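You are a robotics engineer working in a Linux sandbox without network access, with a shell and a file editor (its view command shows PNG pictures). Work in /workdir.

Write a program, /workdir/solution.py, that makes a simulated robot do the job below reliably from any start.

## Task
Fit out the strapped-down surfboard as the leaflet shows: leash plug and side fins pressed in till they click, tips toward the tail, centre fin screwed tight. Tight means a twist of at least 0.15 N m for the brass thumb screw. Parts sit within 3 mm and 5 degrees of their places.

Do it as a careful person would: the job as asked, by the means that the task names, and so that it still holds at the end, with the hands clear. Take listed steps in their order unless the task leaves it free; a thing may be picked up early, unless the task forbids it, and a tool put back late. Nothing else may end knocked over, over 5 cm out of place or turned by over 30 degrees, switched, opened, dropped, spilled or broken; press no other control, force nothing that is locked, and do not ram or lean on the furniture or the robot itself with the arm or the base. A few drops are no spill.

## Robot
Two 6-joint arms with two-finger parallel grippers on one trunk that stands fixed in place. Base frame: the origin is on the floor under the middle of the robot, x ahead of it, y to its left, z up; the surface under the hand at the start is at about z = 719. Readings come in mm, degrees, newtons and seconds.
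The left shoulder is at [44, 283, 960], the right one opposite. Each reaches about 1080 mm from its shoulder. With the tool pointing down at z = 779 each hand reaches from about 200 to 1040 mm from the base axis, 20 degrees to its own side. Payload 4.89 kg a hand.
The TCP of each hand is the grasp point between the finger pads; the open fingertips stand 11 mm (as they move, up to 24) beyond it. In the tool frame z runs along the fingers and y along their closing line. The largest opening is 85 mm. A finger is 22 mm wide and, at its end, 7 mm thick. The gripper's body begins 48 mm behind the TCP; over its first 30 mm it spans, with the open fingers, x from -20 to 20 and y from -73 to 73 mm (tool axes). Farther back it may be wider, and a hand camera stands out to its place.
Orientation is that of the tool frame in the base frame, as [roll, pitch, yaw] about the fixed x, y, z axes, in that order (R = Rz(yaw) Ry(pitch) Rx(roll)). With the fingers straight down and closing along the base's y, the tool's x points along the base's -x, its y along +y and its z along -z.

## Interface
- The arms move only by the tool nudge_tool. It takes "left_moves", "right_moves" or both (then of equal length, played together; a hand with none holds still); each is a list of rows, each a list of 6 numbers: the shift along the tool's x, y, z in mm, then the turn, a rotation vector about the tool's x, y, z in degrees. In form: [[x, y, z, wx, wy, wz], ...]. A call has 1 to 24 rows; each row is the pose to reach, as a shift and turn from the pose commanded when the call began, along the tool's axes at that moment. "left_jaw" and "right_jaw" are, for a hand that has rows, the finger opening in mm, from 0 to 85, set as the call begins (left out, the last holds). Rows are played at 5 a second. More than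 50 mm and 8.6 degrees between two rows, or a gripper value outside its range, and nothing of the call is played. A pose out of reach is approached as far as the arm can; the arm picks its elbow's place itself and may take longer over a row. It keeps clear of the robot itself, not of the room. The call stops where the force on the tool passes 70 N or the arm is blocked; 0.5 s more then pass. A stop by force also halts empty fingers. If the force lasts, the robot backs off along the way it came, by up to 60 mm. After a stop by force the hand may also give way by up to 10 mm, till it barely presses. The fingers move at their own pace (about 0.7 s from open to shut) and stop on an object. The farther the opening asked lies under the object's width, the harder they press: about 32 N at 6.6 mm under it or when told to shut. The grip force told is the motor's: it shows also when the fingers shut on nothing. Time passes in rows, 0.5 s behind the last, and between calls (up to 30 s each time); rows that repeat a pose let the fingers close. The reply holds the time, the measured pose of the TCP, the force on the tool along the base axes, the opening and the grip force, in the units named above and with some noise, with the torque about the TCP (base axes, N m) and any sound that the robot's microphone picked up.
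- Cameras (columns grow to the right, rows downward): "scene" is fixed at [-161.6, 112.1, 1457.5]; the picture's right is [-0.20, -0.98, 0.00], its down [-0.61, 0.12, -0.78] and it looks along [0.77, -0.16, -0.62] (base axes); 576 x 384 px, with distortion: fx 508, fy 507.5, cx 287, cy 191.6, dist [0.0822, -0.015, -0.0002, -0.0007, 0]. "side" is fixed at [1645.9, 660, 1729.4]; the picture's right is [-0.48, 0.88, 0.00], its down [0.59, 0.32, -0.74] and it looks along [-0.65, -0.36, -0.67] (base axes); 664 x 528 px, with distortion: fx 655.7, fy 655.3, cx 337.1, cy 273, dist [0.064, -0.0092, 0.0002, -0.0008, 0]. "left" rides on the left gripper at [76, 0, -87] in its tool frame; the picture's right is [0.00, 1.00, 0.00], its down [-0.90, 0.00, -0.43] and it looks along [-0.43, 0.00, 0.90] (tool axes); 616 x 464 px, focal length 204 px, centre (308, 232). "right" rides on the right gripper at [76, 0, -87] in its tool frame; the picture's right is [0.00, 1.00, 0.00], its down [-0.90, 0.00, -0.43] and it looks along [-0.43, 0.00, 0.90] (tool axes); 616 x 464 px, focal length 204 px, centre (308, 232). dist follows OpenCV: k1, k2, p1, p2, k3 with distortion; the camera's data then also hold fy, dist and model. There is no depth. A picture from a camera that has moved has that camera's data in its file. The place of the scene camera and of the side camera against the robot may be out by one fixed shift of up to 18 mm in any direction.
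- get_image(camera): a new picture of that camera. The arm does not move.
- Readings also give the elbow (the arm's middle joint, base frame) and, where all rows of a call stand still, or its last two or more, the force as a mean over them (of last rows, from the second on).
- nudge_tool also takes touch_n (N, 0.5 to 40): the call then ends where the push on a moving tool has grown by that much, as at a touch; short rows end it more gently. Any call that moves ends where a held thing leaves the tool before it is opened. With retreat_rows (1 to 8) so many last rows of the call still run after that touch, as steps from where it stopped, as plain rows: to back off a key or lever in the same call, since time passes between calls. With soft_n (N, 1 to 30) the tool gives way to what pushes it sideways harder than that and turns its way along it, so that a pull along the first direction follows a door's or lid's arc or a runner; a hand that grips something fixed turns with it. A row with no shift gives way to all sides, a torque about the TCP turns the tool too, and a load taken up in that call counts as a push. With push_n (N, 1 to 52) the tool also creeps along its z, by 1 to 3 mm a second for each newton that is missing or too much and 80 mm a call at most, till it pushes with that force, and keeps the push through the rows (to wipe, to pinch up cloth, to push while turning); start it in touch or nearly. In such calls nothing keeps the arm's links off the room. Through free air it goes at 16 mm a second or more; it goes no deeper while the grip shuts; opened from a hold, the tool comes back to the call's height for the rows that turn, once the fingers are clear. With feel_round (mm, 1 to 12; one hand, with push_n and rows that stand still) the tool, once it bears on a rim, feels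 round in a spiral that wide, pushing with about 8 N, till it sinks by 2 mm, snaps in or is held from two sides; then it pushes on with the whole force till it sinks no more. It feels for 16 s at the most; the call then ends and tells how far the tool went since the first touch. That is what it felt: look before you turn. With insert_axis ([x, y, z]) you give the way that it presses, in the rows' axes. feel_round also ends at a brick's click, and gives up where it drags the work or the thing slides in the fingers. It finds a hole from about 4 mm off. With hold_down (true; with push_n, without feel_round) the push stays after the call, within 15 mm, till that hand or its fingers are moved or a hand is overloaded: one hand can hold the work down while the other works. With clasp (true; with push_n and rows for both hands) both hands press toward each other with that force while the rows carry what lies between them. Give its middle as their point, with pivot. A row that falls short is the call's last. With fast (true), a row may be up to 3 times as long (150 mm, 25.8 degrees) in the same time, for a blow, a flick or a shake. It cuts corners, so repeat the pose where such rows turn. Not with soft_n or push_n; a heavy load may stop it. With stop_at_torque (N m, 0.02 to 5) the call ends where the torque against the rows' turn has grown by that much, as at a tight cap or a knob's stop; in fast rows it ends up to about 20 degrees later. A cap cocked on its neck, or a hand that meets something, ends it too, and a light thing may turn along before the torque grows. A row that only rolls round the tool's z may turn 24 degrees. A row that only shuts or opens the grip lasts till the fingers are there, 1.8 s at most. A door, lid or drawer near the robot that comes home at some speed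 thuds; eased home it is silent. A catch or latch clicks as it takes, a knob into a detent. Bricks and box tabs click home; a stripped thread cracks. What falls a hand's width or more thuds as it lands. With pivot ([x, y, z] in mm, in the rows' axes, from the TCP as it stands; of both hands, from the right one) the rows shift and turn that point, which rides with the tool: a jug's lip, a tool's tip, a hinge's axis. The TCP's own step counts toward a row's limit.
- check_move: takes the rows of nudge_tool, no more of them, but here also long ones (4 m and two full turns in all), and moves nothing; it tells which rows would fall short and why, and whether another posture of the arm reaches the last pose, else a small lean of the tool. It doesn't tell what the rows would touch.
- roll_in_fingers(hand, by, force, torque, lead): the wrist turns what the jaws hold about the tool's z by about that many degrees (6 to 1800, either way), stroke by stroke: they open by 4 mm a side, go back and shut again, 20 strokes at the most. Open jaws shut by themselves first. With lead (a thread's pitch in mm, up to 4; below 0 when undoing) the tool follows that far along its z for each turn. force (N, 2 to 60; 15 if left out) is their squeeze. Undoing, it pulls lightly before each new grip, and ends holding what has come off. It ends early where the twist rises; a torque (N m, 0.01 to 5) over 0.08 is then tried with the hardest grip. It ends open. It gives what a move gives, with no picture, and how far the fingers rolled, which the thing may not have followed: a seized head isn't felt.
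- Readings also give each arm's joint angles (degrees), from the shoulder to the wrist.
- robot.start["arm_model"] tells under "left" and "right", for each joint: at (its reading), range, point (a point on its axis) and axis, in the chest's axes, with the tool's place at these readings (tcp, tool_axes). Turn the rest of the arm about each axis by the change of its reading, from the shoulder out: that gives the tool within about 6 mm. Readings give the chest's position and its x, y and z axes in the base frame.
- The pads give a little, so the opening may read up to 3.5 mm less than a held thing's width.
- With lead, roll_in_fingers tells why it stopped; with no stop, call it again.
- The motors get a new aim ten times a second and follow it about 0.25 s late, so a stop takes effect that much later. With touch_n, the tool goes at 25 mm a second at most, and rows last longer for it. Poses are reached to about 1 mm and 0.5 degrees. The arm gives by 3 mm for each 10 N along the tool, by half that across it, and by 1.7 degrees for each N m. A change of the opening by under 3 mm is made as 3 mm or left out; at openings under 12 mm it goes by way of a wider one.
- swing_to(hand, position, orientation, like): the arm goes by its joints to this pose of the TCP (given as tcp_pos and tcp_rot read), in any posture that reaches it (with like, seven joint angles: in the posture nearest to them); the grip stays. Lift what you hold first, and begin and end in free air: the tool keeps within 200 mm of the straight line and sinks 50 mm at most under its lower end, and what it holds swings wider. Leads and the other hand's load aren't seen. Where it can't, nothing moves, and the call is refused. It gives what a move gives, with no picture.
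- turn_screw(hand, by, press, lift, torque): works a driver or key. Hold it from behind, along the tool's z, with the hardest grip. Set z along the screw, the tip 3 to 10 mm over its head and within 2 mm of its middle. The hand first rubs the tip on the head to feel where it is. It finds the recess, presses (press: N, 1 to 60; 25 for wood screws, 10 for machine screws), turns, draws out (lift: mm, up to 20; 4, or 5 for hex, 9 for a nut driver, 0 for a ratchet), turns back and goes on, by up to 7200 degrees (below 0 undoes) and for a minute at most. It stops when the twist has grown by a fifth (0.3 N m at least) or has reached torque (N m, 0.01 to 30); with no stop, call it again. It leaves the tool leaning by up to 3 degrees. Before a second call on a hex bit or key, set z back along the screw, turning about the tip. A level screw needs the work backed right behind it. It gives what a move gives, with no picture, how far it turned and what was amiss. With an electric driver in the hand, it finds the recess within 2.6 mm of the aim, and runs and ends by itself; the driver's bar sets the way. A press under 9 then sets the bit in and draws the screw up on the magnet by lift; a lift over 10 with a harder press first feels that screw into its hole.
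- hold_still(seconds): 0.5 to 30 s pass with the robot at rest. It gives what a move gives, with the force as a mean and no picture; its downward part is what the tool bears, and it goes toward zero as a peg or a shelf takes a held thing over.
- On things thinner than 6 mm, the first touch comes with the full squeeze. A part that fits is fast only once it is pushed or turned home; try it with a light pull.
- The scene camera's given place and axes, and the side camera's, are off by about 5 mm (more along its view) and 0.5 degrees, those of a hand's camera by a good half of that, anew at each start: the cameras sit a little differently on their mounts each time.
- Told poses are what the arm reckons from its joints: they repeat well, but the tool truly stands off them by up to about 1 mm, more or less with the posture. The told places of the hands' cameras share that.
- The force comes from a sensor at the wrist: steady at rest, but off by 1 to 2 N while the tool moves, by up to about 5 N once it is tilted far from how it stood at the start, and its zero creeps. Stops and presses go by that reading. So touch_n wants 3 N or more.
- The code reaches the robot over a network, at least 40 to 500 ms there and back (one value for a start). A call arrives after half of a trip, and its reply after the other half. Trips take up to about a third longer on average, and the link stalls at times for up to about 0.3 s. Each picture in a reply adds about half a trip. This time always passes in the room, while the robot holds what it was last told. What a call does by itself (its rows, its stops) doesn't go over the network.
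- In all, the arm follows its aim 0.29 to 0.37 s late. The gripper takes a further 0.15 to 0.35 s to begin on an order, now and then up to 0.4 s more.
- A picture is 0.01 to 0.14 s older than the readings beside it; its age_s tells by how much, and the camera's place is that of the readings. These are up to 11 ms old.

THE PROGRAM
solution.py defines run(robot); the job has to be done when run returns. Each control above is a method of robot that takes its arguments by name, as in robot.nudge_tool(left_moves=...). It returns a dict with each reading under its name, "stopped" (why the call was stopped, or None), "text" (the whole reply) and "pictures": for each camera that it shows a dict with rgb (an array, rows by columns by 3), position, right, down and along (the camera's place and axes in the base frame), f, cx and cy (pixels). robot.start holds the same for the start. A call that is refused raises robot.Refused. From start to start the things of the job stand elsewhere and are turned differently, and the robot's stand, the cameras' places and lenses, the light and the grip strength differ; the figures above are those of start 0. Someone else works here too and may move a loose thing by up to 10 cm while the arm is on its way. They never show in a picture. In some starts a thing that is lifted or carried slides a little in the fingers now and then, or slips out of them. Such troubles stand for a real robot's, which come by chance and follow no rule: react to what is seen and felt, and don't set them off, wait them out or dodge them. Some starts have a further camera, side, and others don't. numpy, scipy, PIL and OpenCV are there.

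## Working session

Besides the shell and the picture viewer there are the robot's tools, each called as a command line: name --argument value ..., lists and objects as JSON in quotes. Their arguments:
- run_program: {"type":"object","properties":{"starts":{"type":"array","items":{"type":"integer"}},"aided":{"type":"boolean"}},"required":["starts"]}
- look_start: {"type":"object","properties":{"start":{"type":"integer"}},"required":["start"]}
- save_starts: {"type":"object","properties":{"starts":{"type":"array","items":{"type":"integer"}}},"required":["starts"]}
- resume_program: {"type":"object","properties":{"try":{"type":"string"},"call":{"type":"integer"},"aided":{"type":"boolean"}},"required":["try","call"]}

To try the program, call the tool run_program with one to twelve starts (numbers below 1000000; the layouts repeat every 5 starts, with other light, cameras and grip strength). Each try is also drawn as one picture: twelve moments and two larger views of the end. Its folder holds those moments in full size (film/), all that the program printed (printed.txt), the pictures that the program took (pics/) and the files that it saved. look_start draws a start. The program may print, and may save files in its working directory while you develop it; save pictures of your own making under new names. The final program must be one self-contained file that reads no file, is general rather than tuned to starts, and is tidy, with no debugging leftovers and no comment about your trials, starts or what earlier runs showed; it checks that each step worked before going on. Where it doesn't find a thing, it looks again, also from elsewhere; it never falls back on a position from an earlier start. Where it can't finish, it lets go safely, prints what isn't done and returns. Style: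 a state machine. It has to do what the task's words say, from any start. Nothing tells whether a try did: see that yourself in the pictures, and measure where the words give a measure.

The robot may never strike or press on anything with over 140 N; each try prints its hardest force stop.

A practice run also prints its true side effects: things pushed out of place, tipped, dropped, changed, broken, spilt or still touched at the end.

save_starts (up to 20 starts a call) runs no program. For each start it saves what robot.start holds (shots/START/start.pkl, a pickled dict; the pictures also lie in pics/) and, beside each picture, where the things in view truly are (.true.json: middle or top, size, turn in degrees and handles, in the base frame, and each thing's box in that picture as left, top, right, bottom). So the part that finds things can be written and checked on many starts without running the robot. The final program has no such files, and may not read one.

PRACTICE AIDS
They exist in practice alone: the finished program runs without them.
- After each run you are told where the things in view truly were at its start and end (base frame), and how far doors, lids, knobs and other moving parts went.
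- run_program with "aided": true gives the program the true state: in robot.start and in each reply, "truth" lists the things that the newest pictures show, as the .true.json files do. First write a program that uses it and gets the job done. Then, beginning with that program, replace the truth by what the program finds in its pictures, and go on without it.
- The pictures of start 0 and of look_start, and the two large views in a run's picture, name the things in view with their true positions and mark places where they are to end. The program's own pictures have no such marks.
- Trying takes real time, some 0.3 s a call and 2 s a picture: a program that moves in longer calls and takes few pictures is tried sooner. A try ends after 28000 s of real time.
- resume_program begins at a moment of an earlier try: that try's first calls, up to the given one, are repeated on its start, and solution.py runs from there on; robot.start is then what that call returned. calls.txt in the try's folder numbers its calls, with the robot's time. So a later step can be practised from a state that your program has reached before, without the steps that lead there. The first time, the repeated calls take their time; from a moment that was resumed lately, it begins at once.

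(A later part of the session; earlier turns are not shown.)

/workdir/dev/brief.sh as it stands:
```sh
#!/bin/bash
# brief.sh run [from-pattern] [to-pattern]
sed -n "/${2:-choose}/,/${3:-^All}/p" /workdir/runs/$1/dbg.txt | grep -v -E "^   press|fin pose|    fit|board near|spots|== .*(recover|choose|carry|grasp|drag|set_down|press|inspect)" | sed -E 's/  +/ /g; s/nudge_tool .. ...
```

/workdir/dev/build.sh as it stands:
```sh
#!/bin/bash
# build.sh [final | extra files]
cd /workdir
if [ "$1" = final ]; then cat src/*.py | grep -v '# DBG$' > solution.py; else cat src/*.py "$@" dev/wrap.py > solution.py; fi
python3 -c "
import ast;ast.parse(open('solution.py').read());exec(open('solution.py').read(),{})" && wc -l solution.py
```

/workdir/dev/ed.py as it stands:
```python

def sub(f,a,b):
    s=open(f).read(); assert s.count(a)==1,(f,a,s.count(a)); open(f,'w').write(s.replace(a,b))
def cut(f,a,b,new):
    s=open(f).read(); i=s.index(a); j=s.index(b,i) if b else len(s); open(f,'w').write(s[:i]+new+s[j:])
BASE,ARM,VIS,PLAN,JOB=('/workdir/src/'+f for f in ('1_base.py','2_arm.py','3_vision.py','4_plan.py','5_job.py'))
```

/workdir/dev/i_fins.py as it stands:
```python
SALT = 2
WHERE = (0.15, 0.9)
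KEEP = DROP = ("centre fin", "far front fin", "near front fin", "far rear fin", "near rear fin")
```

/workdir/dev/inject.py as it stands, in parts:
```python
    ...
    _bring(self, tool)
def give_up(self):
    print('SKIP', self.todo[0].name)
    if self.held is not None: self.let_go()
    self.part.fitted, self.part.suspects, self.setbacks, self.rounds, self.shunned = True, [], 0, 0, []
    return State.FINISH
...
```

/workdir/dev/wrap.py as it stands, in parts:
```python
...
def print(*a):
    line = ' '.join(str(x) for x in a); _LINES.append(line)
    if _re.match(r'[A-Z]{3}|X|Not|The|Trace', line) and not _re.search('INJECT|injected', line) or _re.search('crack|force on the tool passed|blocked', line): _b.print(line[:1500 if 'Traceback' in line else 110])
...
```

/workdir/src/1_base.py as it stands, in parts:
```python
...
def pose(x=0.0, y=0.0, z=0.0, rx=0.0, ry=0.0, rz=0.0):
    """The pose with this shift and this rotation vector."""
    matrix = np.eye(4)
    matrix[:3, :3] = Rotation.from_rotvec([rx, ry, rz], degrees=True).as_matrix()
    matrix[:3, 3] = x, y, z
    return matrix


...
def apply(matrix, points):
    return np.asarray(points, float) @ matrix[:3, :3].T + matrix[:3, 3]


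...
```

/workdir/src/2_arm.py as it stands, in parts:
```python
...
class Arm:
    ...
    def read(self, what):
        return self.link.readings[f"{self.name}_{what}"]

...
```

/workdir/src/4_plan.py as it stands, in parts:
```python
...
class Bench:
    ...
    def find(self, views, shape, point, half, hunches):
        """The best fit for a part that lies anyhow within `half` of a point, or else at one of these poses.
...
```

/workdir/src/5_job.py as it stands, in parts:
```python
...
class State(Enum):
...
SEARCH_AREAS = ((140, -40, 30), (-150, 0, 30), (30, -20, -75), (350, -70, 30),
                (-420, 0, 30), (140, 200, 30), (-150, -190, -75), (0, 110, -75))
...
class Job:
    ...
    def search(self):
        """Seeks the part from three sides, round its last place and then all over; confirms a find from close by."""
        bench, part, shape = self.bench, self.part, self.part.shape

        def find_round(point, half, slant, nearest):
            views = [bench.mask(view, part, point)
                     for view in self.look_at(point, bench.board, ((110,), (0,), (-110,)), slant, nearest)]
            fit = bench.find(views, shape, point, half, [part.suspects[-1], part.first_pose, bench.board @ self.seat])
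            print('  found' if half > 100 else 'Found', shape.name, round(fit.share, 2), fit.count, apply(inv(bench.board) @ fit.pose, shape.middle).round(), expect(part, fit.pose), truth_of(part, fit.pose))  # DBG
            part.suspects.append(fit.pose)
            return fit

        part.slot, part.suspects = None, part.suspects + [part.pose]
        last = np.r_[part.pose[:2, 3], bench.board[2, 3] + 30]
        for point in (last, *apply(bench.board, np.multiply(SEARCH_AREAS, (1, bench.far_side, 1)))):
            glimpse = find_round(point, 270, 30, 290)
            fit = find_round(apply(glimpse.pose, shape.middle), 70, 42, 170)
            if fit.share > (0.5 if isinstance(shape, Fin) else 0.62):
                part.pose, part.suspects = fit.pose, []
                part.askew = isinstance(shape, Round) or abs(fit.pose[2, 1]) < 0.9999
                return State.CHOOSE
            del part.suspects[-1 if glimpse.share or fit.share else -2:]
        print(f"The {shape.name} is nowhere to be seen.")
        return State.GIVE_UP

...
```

View /tmp/a.png

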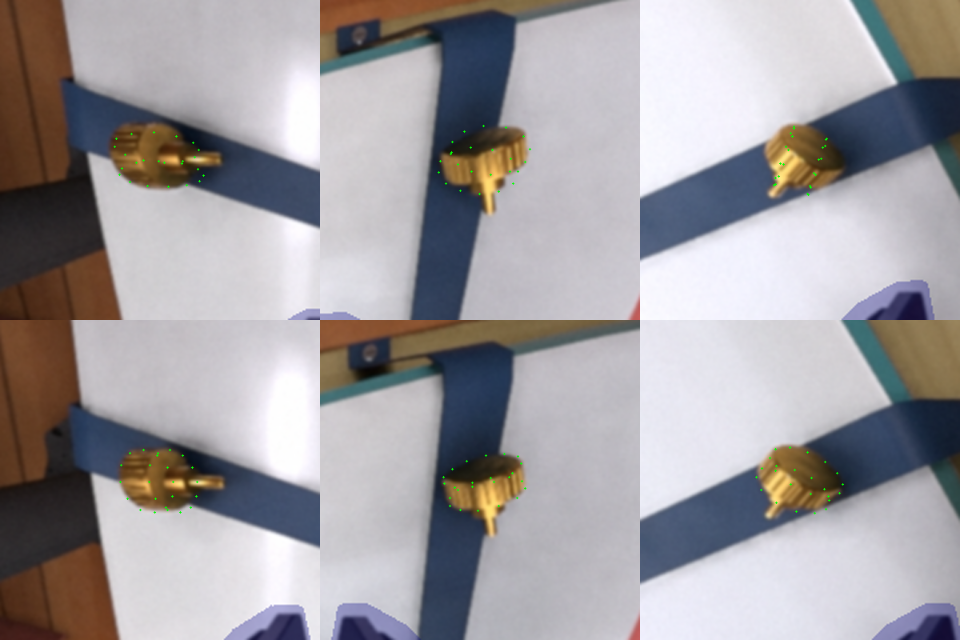

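```bash
cd /workdir && cat > /tmp/e.py <<'E'
exec(open('/workdir/dev/ed.py').read())
cut(JOB,'''        for point in (last, *apply(''','''    def give_up''','''        finds = []
        for point in (last, *apply(bench.board, np.multiply(SEARCH_AREAS, (1, bench.far_side, 1)))):
            glimpse = find_round(point, 270, 30, 290)
            fit = find_round(apply(glimpse.pose, shape.middle), 70, 42, 170)
            finds.append(fit)
            if fit.share > (0.5 if isinstance(shape, Fin) else 0.62):
                break
            del part.suspects[-1 if glimpse.share or fit.share else -2:]
        fit = max(finds, key=lambda find: find.share)
        if fit.share < 0.48:
            print(f"The {shape.name} is nowhere to be seen.")
            return State.GIVE_UP
        part.pose, part.suspects = fit.pose, []
        part.askew = isinstance(shape, Round) or abs(fit.pose[2, 1]) < 0.9999
        return State.CHOOSE

''')
E
python3 /tmp/e.py; sed -i 's/SALT = 2/SALT = 3/' dev/i_fins.py; dev/build.sh dev/i_fins.py dev/inject.py; cp -r src /tmp/src_v045; grep -B7 -A1 "^GRASP" runs/044_start118/dbg.txt | cut -c1-150; grep -B3 "^LOCATE" runs/044_start120/dbg.txt | cut -c1-170
```

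```text
2052 solution.py
== #298 t=778 choose
thumb screw right cost 1101 g630E lean 45 45 to [-287.  -55.   11.] 
== #298 t=778 locate
  located [ 0.   -0.25 -0.39 -0.96 -0.    0.  ] 0.82 E[901.1  37.9 824. ] y36.5 t90.0 f812.5 T[902  38 824] y-53 t90 f811
  located [ 0.   -0.1   0.14 -0.23  0.    0.  ] 0.83 E[901.1  38.1 824. ] y36.3 t90.0 f812.5 T[902  38 824] y-53 t90 f811
== #305 t=818 grasp
  shut 3.3 33.0 [-1.78 -0.46  3.66] [-1.16  0.12 -2.65  0.24 -0.3   0.14]
GRASP: the thumb screw is not in the fingers
== #307 t=824 recover
== #75 t=200 locate
  located [-0.42  0.09  0.    0.    0.    0.  ] 1.0 E[645.2 119.4 728.5] y-100.0 t180.0 f720.2 T[645 119 728] y38 t180 f719
  located [ 0.05 -0.02  0.    0.    0.    0.  ] 0.54 E[645.2 119.4 728.5] y-100.0 t180.0 f720.2 T[620 186 728] y40 t180 f719
LOCATE: the leash plug is no longer where it was
--
== #137 t=412 locate
  located [ 0.    0.29  2.04 18.42  0.   -0.  ] 0.72 E[718.7 207.1 821.3] y159.4 t90.0 f809.9 T[719 202 821] y51 t90 f804
  located [ 0.   -1.51 -2.95 -5.44  0.    0.  ] 0.41 E[720.6 203.8 821.3] y153.9 t90.0 f809.9 T[719 202 821] y51 t90 f804
LOCATE: the leash plug is no longer where it was
```

run_program --starts '[125,126,127,128,129]' --aided true

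```text
start 125: the program ran to its end; ended at 1905 s after 632 calls; force stops 0; side effects: fin large0 on the floor; picture: runs/045_start125/film.png
truly, at the start (base frame, mm): teal centre fin middle [439.0, -121.0, 798.0], turned -129.0 degrees; orange side fin middle [386.0, -103.0, 787.0], turned -129.0 degrees; orange side fin middle [510.0, -203.0, 787.0], turned -129.0 degrees; yellow side fin middle [346.0, -68.0, 776.0], turned -129.0 degrees; yellow side fin middle [470.0, -168.0, 776.0], turned -129.0 degrees; brass thumb screw middle [415.0, 11.0, 741.0], turned -129.0 degrees; red leash plug middle [465.0, -30.0, 746.0], turned -133.0 degrees; leaflet middle [791.0, -195.0, 852.0], turned -130.0 degrees
truly, at the end (base frame, mm): teal centre fin middle [786.0, 200.0, 869.0], turned -129.0 degrees; orange side fin middle [837.0, 961.0, 2.0], turned 66.0 degrees; orange side fin middle [997.0, 246.0, 859.0], turned -129.0 degrees; yellow side fin middle [346.0, -68.0, 776.0], turned -129.0 degrees; yellow side fin middle [470.0, -168.0, 776.0], turned -129.0 degrees; brass thumb screw middle [414.0, 11.0, 741.0], turned -129.0 degrees; red leash plug middle [454.0, -43.0, 746.0], turned -114.0 degrees
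The orange side fin is nowhere to be seen.
SKIP near front fin
Not done: near front fin, far rear fin, near rear fin
snaps 1 tight 0

start 126: the program ran to its end; ended at 1399 s after 512 calls; force stops 0; side effects: none; picture: runs/045_start126/film.png
truly, at the start (base frame, mm): teal centre fin middle [485.0, -61.0, 794.0], turned -122.0 degrees; orange side fin middle [429.0, -50.0, 783.0], turned -122.0 degrees; orange side fin middle [564.0, -134.0, 783.0], turned -122.0 degrees; yellow side fin middle [386.0, -20.0, 773.0], turned -122.0 degrees; yellow side fin middle [521.0, -104.0, 773.0], turned -122.0 degrees; brass thumb screw middle [444.0, 67.0, 737.0], turned -122.0 degrees; red leash plug middle [494.0, 32.0, 743.0], turned -117.0 degrees; leaflet middle [876.0, -130.0, 848.0], turned -108.0 degrees
truly, at the end (base frame, mm): teal centre fin middle [791.0, 299.0, 866.0], turned -122.0 degrees; orange side fin middle [994.0, 370.0, 855.0], turned -122.0 degrees; orange side fin middle [765.0, 513.0, 855.0], turned -122.0 degrees; yellow side fin middle [894.0, 258.0, 845.0], turned -122.0 degrees; yellow side fin middle [708.0, 374.0, 845.0], turned -122.0 degrees; brass thumb screw middle [444.0, 67.0, 737.0], turned -122.0 degrees; red leash plug middle [469.0, 46.0, 743.0], turned -149.0 degrees; truck hanger middle [258.0, -737.0, 795.0], turned -122.0 degrees; leaflet middle [580.0, -878.0, 848.0], turned -122.0 degrees
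snaps 4 tight 0

start 127: the program ran to its end; ended at 1362 s after 476 calls; force stops 0; side effects: fin large1 on the floor; picture: runs/045_start127/film.png
truly, at the start (base frame, mm): teal centre fin middle [708.0, -456.0, 804.0], turned -99.0 degrees; orange side fin middle [653.0, -467.0, 793.0], turned -99.0 degrees; orange side fin middle [810.0, -492.0, 793.0], turned -99.0 degrees; yellow side fin middle [601.0, -457.0, 782.0], turned -99.0 degrees; yellow side fin middle [758.0, -481.0, 782.0], turned -99.0 degrees; brass thumb screw middle [621.0, -354.0, 746.0], turned -99.0 degrees; red leash plug middle [678.0, -368.0, 752.0], turned -101.0 degrees
truly, at the end (base frame, mm): teal centre fin middle [848.0, -4.0, 875.0], turned -99.0 degrees; orange side fin middle [1007.0, 140.0, 865.0], turned -99.0 degrees; orange side fin middle [431.0, -217.0, 8.0], turned -132.0 degrees; yellow side fin middle [601.0, -457.0, 782.0], turned -99.0 degrees; yellow side fin middle [758.0, -482.0, 782.0], turned -99.0 degrees; brass thumb screw middle [621.0, -354.0, 746.0], turned -99.0 degrees; red leash plug middle [678.0, -368.0, 752.0], turned -101.0 degrees
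The orange side fin is nowhere to be seen.
SKIP near front fin
Not done: near front fin, far rear fin, near rear fin
snaps 1 tight 0

start 128: the program ran to its end; ended at 1504 s after 483 calls; force stops 0; side effects: fin large1 on the floor; picture: runs/045_start128/film.png
truly, at the start (base frame, mm): teal centre fin middle [665.0, -516.0, 801.0], turned -104.0 degrees; orange side fin middle [608.0, -522.0, 790.0], turned -104.0 degrees; orange side fin middle [763.0, -560.0, 790.0], turned -104.0 degrees; yellow side fin middle [557.0, -507.0, 779.0], turned -104.0 degrees; yellow side fin middle [712.0, -545.0, 779.0], turned -104.0 degrees; brass thumb screw middle [586.0, -406.0, 743.0], turned -104.0 degrees; red leash plug middle [645.0, -427.0, 749.0], turned -110.0 degrees
truly, at the end (base frame, mm): teal centre fin middle [844.0, -77.0, 872.0], turned -104.0 degrees; orange side fin middle [1015.0, 52.0, 862.0], turned -104.0 degrees; orange side fin middle [416.0, -255.0, 5.0], turned 80.0 degrees; yellow side fin middle [557.0, -507.0, 779.0], turned -103.0 degrees; yellow side fin middle [712.0, -545.0, 779.0], turned -104.0 degrees; brass thumb screw middle [586.0, -407.0, 743.0], turned -118.0 degrees; red leash plug middle [580.0, -451.0, 749.0], turned 54.0 degrees
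The orange side fin is nowhere to be seen.
SKIP near front fin
Not done: near front fin, far rear fin, near rear fin
snaps 1 tight 0

start 129: the program ran to its end; ended at 1715 s after 503 calls; force stops 0; side effects: fin large0 on the floor; picture: runs/045_start129/film.png
truly, at the start (base frame, mm): teal centre fin middle [462.0, -69.0, 797.0], turned -121.0 degrees; orange side fin middle [406.0, -59.0, 786.0], turned -121.0 degrees; orange side fin middle [543.0, -140.0, 786.0], turned -121.0 degrees; yellow side fin middle [362.0, -30.0, 775.0], turned -121.0 degrees; yellow side fin middle [498.0, -111.0, 775.0], turned -121.0 degrees; brass thumb screw middle [419.0, 59.0, 739.0], turned -121.0 degrees; red leash plug middle [456.0, 25.0, 745.0], turned -123.0 degrees; leaflet middle [903.0, -42.0, 851.0], turned -106.0 degrees
truly, at the end (base frame, mm): teal centre fin middle [760.0, 299.0, 868.0], turned -121.0 degrees; orange side fin middle [773.0, 493.0, 1.0], turned -115.0 degrees; orange side fin middle [542.0, -140.0, 786.0], turned -121.0 degrees; yellow side fin middle [362.0, -30.0, 775.0], turned -121.0 degrees; yellow side fin middle [501.0, -107.0, 780.0], turned -121.0 degrees; brass thumb screw middle [419.0, 59.0, 739.0], turned -121.0 degrees; red leash plug middle [456.0, 25.0, 745.0], turned -123.0 degrees; truck hanger middle [249.0, -749.0, 798.0], turned -121.0 degrees; leaflet middle [574.0, -884.0, 851.0], turned -121.0 degrees
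CARRY: the part slipped out of the left hand
DRAG: the part slipped out of the left hand
The orange side fin is nowhere to be seen.
SKIP far front fin
Not done: far front fin, near front fin, far rear fin, near rear fin
snaps 0 tight 0
```

```bash
cd /workdir && ls runs | tail -20 && cat dev/b2.sh && cat dev/build.sh && cat dev/i_fins.py dev/inject.py && wc -l src/*
```

```text
042_start109
042_start110
042_start111
042_start112
042_start113
042_start114
043_start115
043_start116
043_start117
043_start118
043_start119
044_start118
044_start120
044_start121
044_start122
045_start125
045_start126
045_start127
045_start128
045_start129
#!/bin/bash
/workdir/dev/brief.sh "$@" | grep -v "^ aim\|^ found\|== \|^ located\|: touch$\|heard" | cut -c1-140
#!/bin/bash
# build.sh [final | extra files]
cd /workdir
if [ "$1" = final ]; then cat src/*.py | grep -v '# DBG$' > solution.py; else cat src/*.py "$@" dev/wrap.py > solution.py; fi
python3 -c "
import ast;ast.parse(open('solution.py').read());exec(open('solution.py').read(),{})" && wc -l solution.py
SALT = 3
WHERE = (0.15, 0.9)
KEEP = DROP = ("centre fin", "far front fin", "near front fin", "far rear fin", "near rear fin")


# ---- development: lets parts fall on the way, to practise the recovery
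_bring, _calibrate = Job.bring, Job.study_rack
def _study(self):
    r = _calibrate(self)
    self.rng = np.random.default_rng(int(abs(sum(self.link.robot.start['left_tcp_pos'])) * 10) + SALT)
    self.todo = [s for s in self.todo if s.name in KEEP]
    self.dropped = []
    return r
def bring(self, tool):
    name = self.todo[0].name
    if DROP.count(name) > self.dropped.count(name) and self.place.final:
        self.dropped.append(name); self.setbacks = self.rounds = 0
        arm = self.arm
        self.park(self.bench.other(arm))
        rows = rows_through([arm.aim] + self.way_to(arm, arm.within_reach(tool, 2), arm.opening, self.part, self.held), 30)
        length = np.cumsum([0] + [gap(a, b)[0] for a, b in zip(rows, rows[1:])])
        k = max(1, int(np.searchsorted(length, self.rng.uniform(*WHERE) * length[-1])))
        arm.glide(*rows[:k], step=31)
        print('INJECT', name, apply(inv(self.bench.board), arm.aim[:3, 3]).round())
        arm.move(*rows[k:k + 3], step=31, jaw=85)
        raise Trouble('injected')
    _bring(self, tool)
def give_up(self):
    print('SKIP', self.todo[0].name)
    if self.held is not None: self.let_go()
    self.part.fitted, self.part.suspects, self.setbacks, self.rounds, self.shunned = True, [], 0, 0, []
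    return State.FINISH
Job.bring, Job.study_rack, Job.give_up = bring, _study, give_up
SETBACKS_PER_STEP = 4
   238 src/1_base.py
   233 src/2_arm.py
   439 src/3_vision.py
   451 src/4_plan.py
   596 src/5_job.py
  1957 total
```

```bash
cd /workdir && for r in runs/045_*; do echo == $r; grep -n -E "INJECT|Not done|slipped|snaps" $r/dbg.txt | cut -c1-200; done
```

```text
== runs/045_start125
24:INJECT centre fin [267. -39.  74.]
93:INJECT far front fin [ -2.  94. 153.]
328:INJECT near front fin [-179. -133.  128.]
432:Not done: near front fin, far rear fin, near rear fin
== runs/045_start126
24:INJECT centre fin [-20.   0. 140.]
91:INJECT far front fin [114.  60. 139.]
176:INJECT near front fin [-128.  -60.  124.]
243:INJECT far rear fin [181. -70.  70.]
340:INJECT near rear fin [178. -48.  42.]
== runs/045_start127
24:INJECT centre fin [182. -13.  95.]
113:INJECT far front fin [-282.   83.  115.]
203:INJECT near front fin [-26. -66. 132.]
316:Not done: near front fin, far rear fin, near rear fin
== runs/045_start128
24:INJECT centre fin [113.  -0. 140.]
110:INJECT far front fin [-283.   95.  114.]
196:INJECT near front fin [148. -56.  90.]
331:Not done: near front fin, far rear fin, near rear fin
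== runs/045_start129
25:CARRY: the part slipped out of the left hand
95:INJECT far front fin [234.   4.  58.]
183:DRAG: the part slipped out of the left hand
325:Not done: far front fin, near front fin, far rear fin, near rear fin
```

```bash
cd /workdir && cat dev/brief.sh; dev/b2.sh 045_start127 195 330; echo; dev/b2.sh 045_start128 190 345
```

```text
#!/bin/bash
# brief.sh run [from-pattern] [to-pattern]
sed -n "/${2:-choose}/,/${3:-^All}/p" /workdir/runs/$1/dbg.txt | grep -v -E "^   press|fin pose|    fit|board near|spots|== .*(recover|choose|carry|grasp|drag|set_down|press|inspect)" | sed -E 's/  +/ /g; s/nudge_tool ..stopped in//; s/the force on the tool changed.*/touch/; s/; the commanded.*//; s/([0-9]{2,})\.[0-9]+/\1/g; s/ side fin| centre fin//; s/\[ /[/g; s/([0-9])\. /\1 /g' | cut -c1-150
```

```bash
cd /workdir && cat src/5_job.py
```

```text
# ------------------------------------------------------------------------- state machine

class State(Enum):
    SURVEY = auto()
    CALIBRATE = auto()
    STUDY_RACK = auto()
    CHOOSE = auto()
    LOCATE = auto()
    DRAG = auto()
    GRASP = auto()
    CARRY = auto()
    SET_DOWN = auto()
    ENTER = auto()
    PRESS_FIN = auto()
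    PRESS_PLUG = auto()
    TIGHTEN = auto()
    INSPECT = auto()
    RECOVER = auto()
    SHOW = auto()
    SEARCH = auto()
    GIVE_UP = auto()
    FINISH = auto()
    DONE = auto()


FASTENING = {PLUG: State.PRESS_PLUG, SCREW: State.TIGHTEN}
SCREW_TWIST = 0.25      # N m; 0.15 counts as tight
SETBACKS_PER_STEP = 10
ROUNDS_PER_STEP = 16
SEARCH_AREAS = ((140, -40, 30), (-150, 0, 30), (30, -20, -75), (350, -70, 30),
                (-420, 0, 30), (140, 200, 30), (-150, -190, -75), (0, 110, -75))


def search_pattern(shape):
    """The offsets at which a part's foot is tried, the nearest first."""
    if isinstance(shape, Fin):
        offsets = itertools.product((0, 1.6, -1.6), np.arange(-4, 5) * 0.7)
    else:
        offsets = [(1.1 * (i + j / 2), 0.95 * j) for i, j in itertools.product(range(-3, 4), repeat=2)]
    return sorted((offset for offset in offsets if norm(offset) < 3.4), key=norm)


class Job:
    """Each state is the method of its name; it returns the next state or raises Trouble."""

    def __init__(self, robot):
        self.link = Link(robot)
        self.arms = [Arm(self.link, name) for name in ("left", "right")]
        self.bench = None
        self.todo = leaflet(1)
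        self.setbacks = self.rounds = 0
        self.shunned = []
        self.arm = self.part = self.grip = self.place = None
        self.site = None    # the board's pose as the working hand finds it round the place
        self.held = None    # the part's pose in the tool frame
        self.clicks = 0     # how many had been heard before the part was entered

    def run(self):
        state = State.SURVEY
        while state is not State.DONE:
            try:
                state = getattr(self, state.name.lower())()
            except Trouble as trouble:
                print(f"{state.name}: {trouble}")
                state = self.after_trouble_in(state)
        print("Not done: " + ", ".join(step.name for step in self.todo) if self.todo else "All parts are fitted.")

    def after_trouble_in(self, state):
        self.setbacks += 1
        if state is State.FINISH:
            return State.DONE
        if state is State.GIVE_UP:
            return State.FINISH
        if self.setbacks > SETBACKS_PER_STEP:
            return State.GIVE_UP
        return state if self.part is None else State.RECOVER

    # ---- moves that several states share

    def way_to(self, arm, goal, *load):
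        way = self.bench.route(arm, goal, *load)
        if way is None:
            raise Trouble(f"there is no clear way for the {arm.name} arm")
        return way

    def travel(self, arm, goal, jaw):
        """Takes an empty hand to a pose; while a part is astray, it feels its way down."""
        way = self.way_to(arm, goal, max(jaw, arm.opening))
        if self.part and self.part.suspects:
            arm.glide(*way[:-1], jaw=jaw)
            arm.glide(goal, step=10, touch=8)
        else:
            arm.glide(*way, jaw=jaw)

    def park(self, arm):
        if gap(arm.aim, arm.rest)[0] > 20:
            self.travel(arm, arm.rest, arm.opening)

    def look_from(self, arm, tool, jaw=85):
        if self.held is None:
            self.park(self.bench.other(arm))
        self.travel(arm, tool, jaw)
        return arm.look()

    def look_at(self, point, frame, bearings, slant, nearest):
        """Yields a free hand's view of a point for each choice of bearings in a level frame, if there is one."""
        arms = [arm for arm in self.arms if self.held is None or arm is not self.arm]
        taken = []
        for choice in bearings:
            wishes = [(frame @ pose(rz=bearing) @ pose(ry=slant))[:3, 2] for bearing in choice]
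            if lookout := self.bench.lookout(arms, point, wishes, taken, nearest, self.part):
                view = self.look_from(*lookout)
                taken.append(unit(view.camera[:3, 3] - point))
                yield view

    def holding(self):
        return self.held is not None and self.grip.width[0] < self.arm.opening < self.grip.width[1]

    def check_hold(self):
        if not self.holding():
            raise Trouble(f"the {self.part.shape.name} is not in the fingers")

    def lift(self, height):
        self.arm.glide(self.arm.within_reach(raised(self.arm.aim, height), 1), step=5)

    def bring(self, tool):
        """Carries the held part to a pose of the tool."""
        arm = self.arm
        self.park(self.bench.other(arm))
        load = arm.opening, self.part, self.held
        way = self.way_to(arm, arm.within_reach(tool, 2), *load)
        arm.glide(*way, step=30, touch=10 if self.bench.room(arm, way[-1:], *load) < 0 else None)
        self.check_hold()

    def let_go(self):
        arm = self.arm
        self.part.pose, self.held = arm.tool @ self.held, None
        arm.set_jaw(self.grip.opening)
        arm.glide(arm.within_reach(arm.aim @ pose(z=-self.grip.run_in), 1), step=12)

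    def put_down(self):
        """Lowers what is still held till it rests on something, and lets go."""
        if self.holding():
            self.arm.move(raised(self.arm.aim, self.bench.table - self.arm.aim[2, 3]), step=4, touch=4)
        if self.held is not None:
            self.let_go()

    def tool_for(self, depth, offset=(0, 0)):
        """The pose of the tool that has the held part's foot this deep at its place."""
        return self.site @ pose(*offset, self.place.sunk - depth) @ self.place.pose @ inv(self.held)

    def foot(self):
        """The offset and the depth of the held part's foot at its place."""
        offset = apply(inv(self.site) @ self.arm.tool @ self.held - self.place.pose, -UP * self.part.shape.depth)
        return offset[:2], self.place.sunk - offset[2]

    def bear_down(self, enough):
        """Presses harder step by step, keeping the tool over one spot, till enough() or 50 N; then eases off."""
        arm = self.arm
        spot = arm.tool[:3, 3]
        for _ in range(30):
            drift = (arm.tool[:3, 3] - spot)[:2] * (arm.force[2] > 6)
            arm.move(pose(*(-0.6 * drift), -2.5) @ arm.aim, step=1.3)
            print('   press', (arm.tool[:3, 3] - spot) @ self.site[:3, :3], 'tool over mouth', round(arm.tool[2, 3] - self.site[2, 3], 1), 'F', arm.force @ self.site[:3, :3], arm.opening)  # DBG
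            done = enough()
            if done or arm.force[2] > 50:
                break
        arm.move(placed(arm.aim, (*spot[:2], arm.tool[2, 3])), step=4)
        return done

    # ---- finding the work

    def survey(self):
        """Finds the board and the rack roughly, in the first pictures or else from other places."""
        arms = {arm.name: arm for arm in self.arms}
        pictures = self.link.robot.start["pictures"]
        if self.setbacks:
            for arm in self.arms:
                out = (380 + 90 * (self.setbacks % 3), arm.side * (-80 + 160 * (self.setbacks % 2)), 220)
                tool = arm.upright(arm.base + out)
                arm.glide(raised(arm.aim, max(0, tool[2, 3] - arm.aim[2, 3])), tool)
            pictures = {name: self.link.call("get_image", camera=name)["pictures"][name] for name in pictures}
        views = [View(picture, arms.get(name)) for name, picture in pictures.items()]
        fits = [fit for fit in (find_board(view, self.arms[0].base[2] - 150) for view in views) if fit]
        if not fits:
            raise Trouble("the board's fin boxes are not in sight")
        bench = Bench(self.arms, max(fits, key=lambda fit: fit.count).pose)
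        for view in views:
            view.balance(bench.board)
        around = bench.board @ pose(100, 0, RACK_OVER_TABLE - BOARD_OVER_TABLE)
        rack, order, score = find_rack(views, around, 450, 6, range(-180, 180, 10))
        print('survey', len(fits), score, six(inv(bench.board) @ rack))  # DBG
        if score < 0.15:
            raise Trouble("the rack of fins is not in sight")
        bench.stock_rack(rack, order)
        self.bench, self.todo = bench, leaflet(bench.far_side)
        return State.CALIBRATE

    def calibrate(self):
        """Finds each hand camera's true seat, and the board's pose, from views of the flanges."""
        bench = self.bench
        boards = {}
        for arm in sorted(self.arms, key=lambda arm: -norm(arm.base - bench.rack[:3, 3])):
            over = apply(bench.board, (-140 + 10 * self.setbacks, -30 * bench.far_side, 170 + 5 * self.setbacks))
            middle = arm.within_reach(placed(DOWN, over), 35)[:3, 3]
            tools = [arm.upright(middle - UP * drop, roll)
                     for drop, roll in ((0, -50), (0, 120), (115, 120), (115, 30), (115, -60))]
            tools += [arm.upright(middle - UP * 170) @ pose(rx=lean) @ pose(z=-130) for lean in (-28, 28)]
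            views = [self.look_from(arm, arm.within_reach(tool, 15)) for tool in tools]
            first = find_board(views[0], bench.board[2, 3]) or find_board(views[1], bench.board[2, 3])
            mount, fit = fit_mount(views, first.pose if first else bench.board)
            print(arm.name, six(mount).round(2), round(fit.share, 2), fit.count, six(fit.pose).round(2))  # DBG
            if fit.share < 0.8 or fit.count < 600:
                raise Trouble(f"the {arm.name} camera's views of the board do not agree")
            arm.mount, arm.calibrated, bench.board = mount, True, fit.pose
            arm.gains = views[1].balance(bench.board)
            boards[arm] = fit.pose
        bench.board = between(*boards.values(), 0.5)
        for arm, board in boards.items():
            arm.bias = apply(board - bench.board, (-140, 0, 0))
            arm.aim = pose(*-arm.bias) @ arm.aim
        return State.STUDY_RACK

    def study_rack(self):
        """Finds the rack, its fins, the plug and the screw from close above."""
        bench = self.bench
        arm = min(self.arms, key=lambda arm: norm(arm.base - bench.rack[:3, 3]))
        around = placed(bench.board, (*bench.rack[:2, 3], bench.table + RACK_OVER_TABLE))
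        tools = [around @ pose(-20 - 10 * self.setbacks, y, 190 + 15 * self.setbacks) @ DOWN for y in (-120, 0, 110)]
        tools = [arm.rolled(tool, np.clip(arm.posture(tool).roll, -150, 150)) for tool in tools]
        views = [self.look_from(arm, arm.within_reach(tool, 15)) for tool in tools]
        rack, order, score = find_rack(views, around, 90 + 30 * self.setbacks, 3, range(-180, 180, 4))
        fit = fit_rack(views, rack, dict(zip(RACK_SLOTS, order)), (6, 6, 0.3, 0, 0, 2), (7, 4, 2))
        print(arm.name, 'rack', score, six(inv(rack) @ fit.pose), fit.share, six(inv(bench.board) @ fit.pose))  # DBG
        if score < 0.15 or fit.share < 0.55:
            raise Trouble("the fins in the rack are not made out")
        bench.stock_rack(fit.pose, order)
        bench.find_table_edge(views)
        for view, part in itertools.product(views, bench.parts):
            view.hide(apply(part.pose, part.shape.crown), 2)
        for shape in (PLUG, SCREW):
            found = bench.find(views, shape, bench.rack[:3, 3], 240, [bench.rack @ pose(*RACK_SCREW)])
            bench.parts.append(Part(shape, found.pose))
        self.setbacks = 0
        return State.CHOOSE

    # ---- fetching

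    @property
    def seat(self):
        """Where the present step's part ends, in the board's frame."""
        step = self.todo[0]
        return pose(step.x, step.y, step.shape.seated)

    def stands_in(self):
        """Whether the plug or the screw stands in its mouth, a loose plug with its bar along the board."""
        shape, offset = self.part.shape, inv(self.bench.board @ self.seat) @ self.part.pose
        turned = shape is PLUG and offset[2, 3] > 8 and abs(wrap(heading(offset[:3, 0]), 180)) > 3
        inside = norm(offset[:2, 3]) < 3 and offset[2, 3] + shape.seated < shape.standing + 3 and tilt(offset) < 10
        return isinstance(shape, Round) and inside and not turned

    def choose(self):
        """Ticks off a step whose part is home; else picks the part, arm, grip and place for the next move."""
        if not self.todo:
            return State.FINISH
        bench, step = self.bench, self.todo[0]
        parts = [part for part in bench.parts if part.shape is step.shape and not part.fitted]
        parts = [part for part in parts if part.slot is None] or parts
        self.part = parts[0]
        offset = inv(bench.board @ self.seat) @ self.part.pose
        if self.part.fastened and norm(offset[:3, 3]) < 3 and tilt(offset) < 4:
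            self.part.fitted, self.setbacks, self.rounds, self.shunned = True, 0, 0, []
            self.todo.pop(0)
            return State.CHOOSE
        self.rounds += 1
        if self.rounds > ROUNDS_PER_STEP:
            return State.GIVE_UP
        if self.stands_in():
            return FASTENING[step.shape]
        self.part.turn_seen = tilt(self.part.pose) < 3
        for allowed in (1, 2, 6, None):
            plans = [(bench.plan(part, bench.places(step, part)[:allowed], self.shunned), part) for part in parts]
            move, self.part = min(plans, key=lambda plan: plan[0].cost)
            if move.cost < (LAST_RESORT if allowed else np.inf):
                _, self.arm, self.grip, self.part.pose, self.place = move
                print(step.name, self.arm.name, 'cost', round(move.cost), 'g%d' % self.grip.cost + 'E' * self.grip.by_edges + 'D' * self.grip.drags, 'lean', round(180 - tilt(self.part.pose @ self.grip.hold)), round(180 - tilt(self.place.pose @ self.grip.hold)), 'to', self.place.pose[:3, 3].round(), 'final' * self.place.final)  # DBG
                return State.LOCATE
        raise Trouble(f"no hand can bring the {step.shape.name} to its place")

    def locate(self):
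        """Brings the open hand up to the part and sees where that is now."""
        arm, grip, part, bench = self.arm, self.grip, self.part, self.bench
        self.shunned.append(part.pose @ grip.hold)
        ready = grip.hold @ pose(z=-grip.run_in)
        if isinstance(part.shape, Round):
            views = []
            for height in (65, 0):
                tool = arm.within_reach(raised(part.pose @ ready, height), 1)
                views.append(self.look_from(arm, tool, grip.opening))
                fit = bench.fit_loose(views, part.shape, part.pose, height_known=True)
                print('  located', six(inv(part.pose) @ fit.pose), round(fit.share, 2), expect(part, fit.pose), truth_of(part))  # DBG
                if fit.share < 0.55:
                    raise Trouble(f"the {part.shape.name} is no longer where it was")
                part.pose = fit.pose
        else:
            view = self.look_from(arm, part.pose @ ready, grip.opening)
            if part.slot is not None:
                stock = {other.slot: other.shape for other in bench.parts if other.slot is not None}
< truncated lines 311-315 >
...pose[:3, 3]))
                print('  located', six(inv(part.pose) @ fit.pose), round(fit.share, 2), fit.count)  # DBG
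                if fit.share < 0.45:
                    raise Trouble(f"the {part.shape.name} is no longer where it was")
                part.pose = fit.pose
        return State.DRAG if grip.drags else State.GRASP

    def drag(self):
        """Bears on a flat fin's tab with the fingertips and slides it toward its place, as far as the arm can go."""
        arm, grip, part, bench = self.arm, self.grip, self.part, self.bench
        path = drag_path(part.shape, part.pose, bench.board @ self.place.pose)
        path = [part.pose, *itertools.takewhile(lambda where: bench.strain(arm, grip, part, [where]) < np.inf, path)]
        arm.glide(raised(part.pose @ grip.hold, 4), step=5, touch=6)
        part.pose = path[-1]
        arm.move(*(raised(bench.flattened(part.shape, where) @ grip.hold, -3) for where in path[:1] * 3 + path), step=8)
        print('  dragged', len(path), arm.force, arm.opening)  # DBG
        self.lift(50)
        return State.SEARCH

    def grasp(self):
        """Shuts the fingers on the part and lifts it clear."""
        arm, grip, part = self.arm, self.grip, self.part
        self.held, part.slot = inv(grip.hold), None
        if not arm.move(part.pose @ grip.hold, step=5, touch=6):
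            print('  touched', six(inv(arm.tool) @ part.pose @ grip.hold), arm.force)  # DBG
            if gap(arm.tool, part.pose @ grip.hold)[0] > (10 if isinstance(part.shape, Fin) else 6):
                raise Trouble(f"the hand met something at the {part.shape.name}")
            arm.move(placed(arm.aim, apply(arm.tool, -0.6 * UP)), step=3)
        offset = six(inv(arm.tool) @ part.pose @ grip.hold)
        self.held = pose(*(offset * (1, 0, 1, 0, 1, 0))) @ self.held
        arm.set_jaw(0)
        print('  shut', arm.opening, arm.read('gripper_force'), arm.force, six(inv(arm.aim) @ arm.tool))  # DBG
        self.check_hold()
        self.shunned.pop()
        part.fastened = False
        lift_off = self.bench.lift_off(part.shape, arm.aim @ self.held)
        arm.glide(*(arm.within_reach(where @ inv(self.held), 1) for where in lift_off), step=5)
        return State.CARRY

    def carry(self):
        """Brings the part over its place, and sees where exactly that is."""
        arm, shape, bench = self.arm, self.part.shape, self.bench
        self.site = bench.board
        self.bring(self.tool_for(-40))
        arm.glide(self.tool_for(-20), step=5, touch=5)
        view = arm.look()
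        self.check_hold()
        if self.grip.by_edges:
            fit = fit_part([view], shape, arm.tool @ self.held, (3, 1, 2, 0.5, 4, 0.3), (8, 4, 2))
            print('  in hand', six(inv(arm.tool @ self.held) @ fit.pose), round(fit.share, 2))  # DBG
            if fit.share > 0.6 and abs(unit(apply(inv(self.held), CAMERA))[1]) > 0.6:
                self.held = inv(arm.tool) @ fit.pose
        print('  expect', expect(self.part, arm.tool @ self.held), arm.opening, truth_of(self.part, arm.tool @ self.held))  # DBG
        if not self.place.sunk:
            return State.SET_DOWN
        view.hide(apply(arm.tool @ self.held, shape.hull), 2)
        self.site = board_near(view, bench.board, self.place.pose)
        if shape is SCREW:
            hole = ring_edges((*self.seat[:2, 3], -1.5), 2.3, 24)
            fit = fit_pose([(view, hole, any_edge)], self.site, (1, 0.5, 0, 0, 0, 0), (3, 2))
            print('  hole', six(inv(self.site) @ fit.pose), round(fit.share, 2), fit.count)  # DBG
            self.site = fit.pose
        return State.ENTER

    def set_down(self):
        """Lays the part on the board, to take it anew."""
        self.arm.move(self.tool_for(-4), step=3, touch=4)
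        self.arm.move(self.tool_for(0), step=0.8, touch=3)
        self.let_go()
        return State.SEARCH

    # ---- fitting

    def probe(self, offset, rim):
        """Moves the held part to an offset just over the rim and feels down.  False if walls keep it from there."""
        arm, shape = self.arm, self.part.shape
        if not arm.move(self.tool_for(rim - 1.5, offset), step=2, touch=4, rest=3) or norm(arm.force[:2]) > 2.2:
            return norm(offset) == 0 or norm(arm.force[:2]) < 1.2 * abs(arm.force[2])
        arm.settle()
        if not arm.move(self.tool_for(rim + shape.entry + 2, offset), step=0.8, touch=3, rest=3):
            if isinstance(shape, Round):
                arm.move(raised(arm.aim, -2.5), step=1, rest=3)    # a light push lets the chamfer guide it
        return True

    def enter(self):
        """Lowers the part's foot into the mouth; where it meets the rim, it is tried a little beside."""
        arm, shape = self.arm, self.part.shape
        self.clicks, rim = self.link.clicks(), 0.0
        for offset in search_pattern(shape):
            walled_in = not self.probe(offset, rim)
            self.check_hold()
            at, sunk = self.foot()
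            print('   aim', np.array(offset), 'at', at, round(sunk, 1), 'F', arm.force @ self.site[:3, :3], walled_in)  # DBG
            if walled_in or sunk > min(rim, rim / 2) + shape.entry:
                break
            rim = sunk
            if rim < (-12 if isinstance(shape, Round) else -6 if self.grip.by_edges else -2.5):
                raise Trouble(f"the {shape.name} touches too early")
            arm.move(self.tool_for(rim - 1, offset), step=3, rest=0)
        else:
            raise Trouble(f"the {shape.name} does not go in")
        self.site = pose(*0.2 * arm.force[:2]) @ self.site @ pose(*at)
        arm.move(self.tool_for(sunk + 0.5), rest=3)
        if isinstance(shape, Fin):
            return State.PRESS_FIN
        self.let_go()
        return FASTENING[shape]

    def press_fin(self):
        """Presses a side fin till it clicks, the centre fin till it bottoms; one to be taken anew is only stood in."""
        arm, part = self.arm, self.part
        home = self.place.final and self.grip.firm
        clicks = self.clicks + (home and part.shape is not TEAL)
        arm.move(self.tool_for(11), step=2, touch=5, rest=3)
        print('   deep', self.foot(), arm.force)  # DBG
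        if not self.bear_down(lambda: self.link.clicks() >= clicks and arm.force[2] > (12 if home else 1.5)):
            raise Trouble(f"the {part.shape.name} did not go home")
        part.fastened = home
        self.let_go()
        return State.INSPECT

    def measure(self, view, where):
        """Sees how the part sits in its mouth, which leaves little play but in height.  False if it is not made out."""
        bench, part, shape = self.bench, self.part, self.part.shape
        self.site = board_near(view, bench.board, where)
        play = (2, 0.3, 3, 0.3, 3, 0) if isinstance(shape, Fin) else (0.3, 0.3, 3, 0, 0, 0)
        home = self.site @ where
        fit = best_of(fit_part([view], shape, raised(home, rise), play, (6, 3, 2), floor=home[2, 3] - shape.seated)
                      for rise in (shape.standing - shape.seated, 0))
        if shape is PLUG:
            fit = fit._replace(pose=fit.pose @ pose(rz=bar_turn([view], fit.pose)))
        print('  sits', shape.name, six(inv(home) @ fit.pose), round(fit.share, 2), fit.count, 'paint', round(paint_share([view], shape, fit.pose, shape.core), 2), view.arm.name, six(inv(fit.pose) @ view.camera)[:3], truth_of(part, fit.pose))  # DBG
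        made_out = fit.share > 0.55 and fit.count > 20 and paint_share([view], shape, fit.pose, shape.core) > 0.2
        if made_out:
            part.pose, part.askew = bench.board @ inv(self.site) @ fit.pose, False
        return made_out

    def stand_over(self):
        """Sets the hand that reaches best upright over the plug or screw, and sees how that stands."""
        shape = self.part.shape
        tool = self.bench.board @ pose(*self.seat[:2, 3], shape.standing + fingertip(36) + 10) @ DOWN
        self.arm = max(self.arms, key=lambda arm: min(8, arm.posture(tool).slack) + (arm is self.arm))
        if not self.measure(self.look_from(self.arm, tool, 36), self.seat):
            raise Trouble(f"the {shape.name} does not stand in its place")

    def press_plug(self):
        """Presses the plug with the shut fingers till it clicks and lies low."""
        self.stand_over()
        if not self.stands_in():
            return State.CHOOSE
        arm = self.arm
        home = self.site @ self.seat @ pose(z=fingertip(0)) @ DOWN
        arm.set_jaw(0)
        arm.move(raised(home, -5), step=1, touch=3)
        self.bear_down(lambda: self.link.clicks() > self.clicks and arm.force[2] > 20)
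        self.part.fastened = arm.tool[2, 3] - home[2, 3] < 2
        print('   proud', arm.tool[2, 3] - home[2, 3])  # DBG
        self.lift(40)
        if not self.part.fastened:
            raise Trouble("the leash plug did not go home")
        return State.INSPECT

    def tighten(self):
        """Rolls the screw in the fingers till the twist is well over what counts as tight."""
        self.stand_over()
        if not self.stands_in():
            return State.CHOOSE
        arm = self.arm
        arm.glide(self.site @ self.seat @ pose(z=fingertip(24) - 4.2) @ DOWN, step=4, touch=5)
        for _ in range(6):
            reply = self.link.call("roll_in_fingers", hand=arm.name, by=720, force=20, torque=SCREW_TWIST, lead=0.4)
            print('   roll', reply.get('fingers rolled'), reply["stopped"], arm.tool[2, 3] - self.site[2, 3], arm.force)  # DBG
            if reply["stopped"]:
                break
        self.part.fastened = "rose to the torque" in str(reply["stopped"])
        arm.reset_aim()
        self.lift(25)
        if not self.part.fastened:
            raise Trouble("the thumb screw did not come tight")
        return State.INSPECT

    def inspect(self):
        """Looks at the part from aside, and from other sides if need be, to measure how it sits in its mouth."""
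        bench, part = self.bench, self.part
        where = self.seat if part.fastened else self.place.pose
        part.pose = bench.board @ where
        middle = apply(part.pose, part.shape.core).mean(axis=0)
        views = self.look_at(middle, bench.board, ((90, -90), (60,), (-120,)), 55, 170)
        if not any(self.measure(view, where) for view in views):
            raise Trouble(f"the {part.shape.name} is not seen in its place")
        return State.CHOOSE

    # ---- setbacks and the end

    def recover(self):
        """Frees the hand after a setback, and has the part looked at anew, in the fingers or where it lies."""
        self.link.call("hold_still", seconds=2)
        for arm in self.arms:
            arm.reset_aim()
        if self.holding():
            return State.SHOW
        self.put_down()
        return State.SEARCH

    def show(self):
        """Has the other hand's camera look at the held part, to learn how it now sits in the fingers."""
        arm, part, shape, bench = self.arm, self.part, self.part.shape, self.bench
        self.park(bench.other(arm))
        foot = apply(arm.tool @ self.held, -UP * shape.depth)
        self.lift(max(5, 45 - (foot - bench.ground(foot))[2]))
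        part.pose = arm.tool @ self.held
        open_side = pose(rz=heading(arm.tool[:3, 1]) + 90 * (arm.opening > 15))
        views = list(self.look_at(apply(part.pose, -UP * 25), open_side, ((25, 205), (-25, 155)), 55, 170))
        for view in views:
            view.hide_hand(arm)
        views.append(arm.look())
        self.check_hold()
        play, axes = (8, 0, 8, 0, 8, 0), arm.tool
        if self.grip.by_edges and isinstance(shape, Fin):
            play, axes = (1, 8, 8, 8, 3, 0.3), part.pose @ shape.chord
        sags, reaches = (range(0, 70, 15), (18, 12, 6, 3, 2)) if isinstance(shape, Fin) else ((0, 4, 8), (6, 3, 2))
        for turns in ((0, -15, 15), range(-120, 121, 15)):
            guesses = [arm.tool @ pose(ry=turn) @ inv(arm.tool) @ raised(arm.tool @ self.held, -sag)
                       for sag in sags for turn in turns]
            fit = best_of(fit_part(views, shape, guess, play, reaches, axes) for guess in guesses)
            print('  shown', six(inv(part.pose) @ fit.pose), round(fit.share, 2), fit.count, len(views), expect(part, fit.pose), truth_of(part, fit.pose))  # DBG
            if fit.share > 0.5:
                break
        else:
            self.park(bench.other(arm))
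            self.put_down()
            raise Trouble(f"the {shape.name} is not made out in the fingers")
        self.held = inv(arm.tool) @ fit.pose
        self.grip = self.grip._replace(hold=inv(self.held), firm=self.grip.firm and gap(part.pose, fit.pose)[0] < 25)
        part.askew |= self.setbacks > 2
        self.place = bench.plan(part, bench.places(self.todo[0], part), in_hand=(arm, self.grip)).place
        return State.CARRY

    def search(self):
        """Seeks the part from three sides, round its last place and then all over; confirms a find from close by."""
        bench, part, shape = self.bench, self.part, self.part.shape

        def find_round(point, half, slant, nearest):
            views = [bench.mask(view, part, point)
                     for view in self.look_at(point, bench.board, ((110,), (0,), (-110,)), slant, nearest)]
            fit = bench.find(views, shape, point, half, [part.suspects[-1], part.first_pose, bench.board @ self.seat])
            print('  found' if half > 100 else 'Found', shape.name, round(fit.share, 2), fit.count, apply(inv(bench.board) @ fit.pose, shape.middle).round(), expect(part, fit.pose), truth_of(part, fit.pose))  # DBG
            part.suspects.append(fit.pose)
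            return fit

        part.slot, part.suspects = None, part.suspects + [part.pose]
        last = np.r_[part.pose[:2, 3], bench.board[2, 3] + 30]
        finds = []
        for point in (last, *apply(bench.board, np.multiply(SEARCH_AREAS, (1, bench.far_side, 1)))):
            glimpse = find_round(point, 270, 30, 290)
            fit = find_round(apply(glimpse.pose, shape.middle), 70, 42, 170)
            finds.append(fit)
            if fit.share > (0.5 if isinstance(shape, Fin) else 0.62):
                break
            del part.suspects[-1 if glimpse.share or fit.share else -2:]
        fit = max(finds, key=lambda find: find.share)
        if fit.share < 0.48:
            print(f"The {shape.name} is nowhere to be seen.")
            return State.GIVE_UP
        part.pose, part.suspects = fit.pose, []
        part.askew = isinstance(shape, Round) or abs(fit.pose[2, 1]) < 0.9999
        return State.CHOOSE

    def give_up(self):
        self.put_down()
        return State.FINISH

    def finish(self):
        """Takes both hands clear of the work, the idle one first."""
        if self.bench:
            for arm in sorted(self.arms, key=lambda arm: arm is self.arm):
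                self.park(arm)
        return State.DONE


def run(robot):
    Job(robot).run()
```

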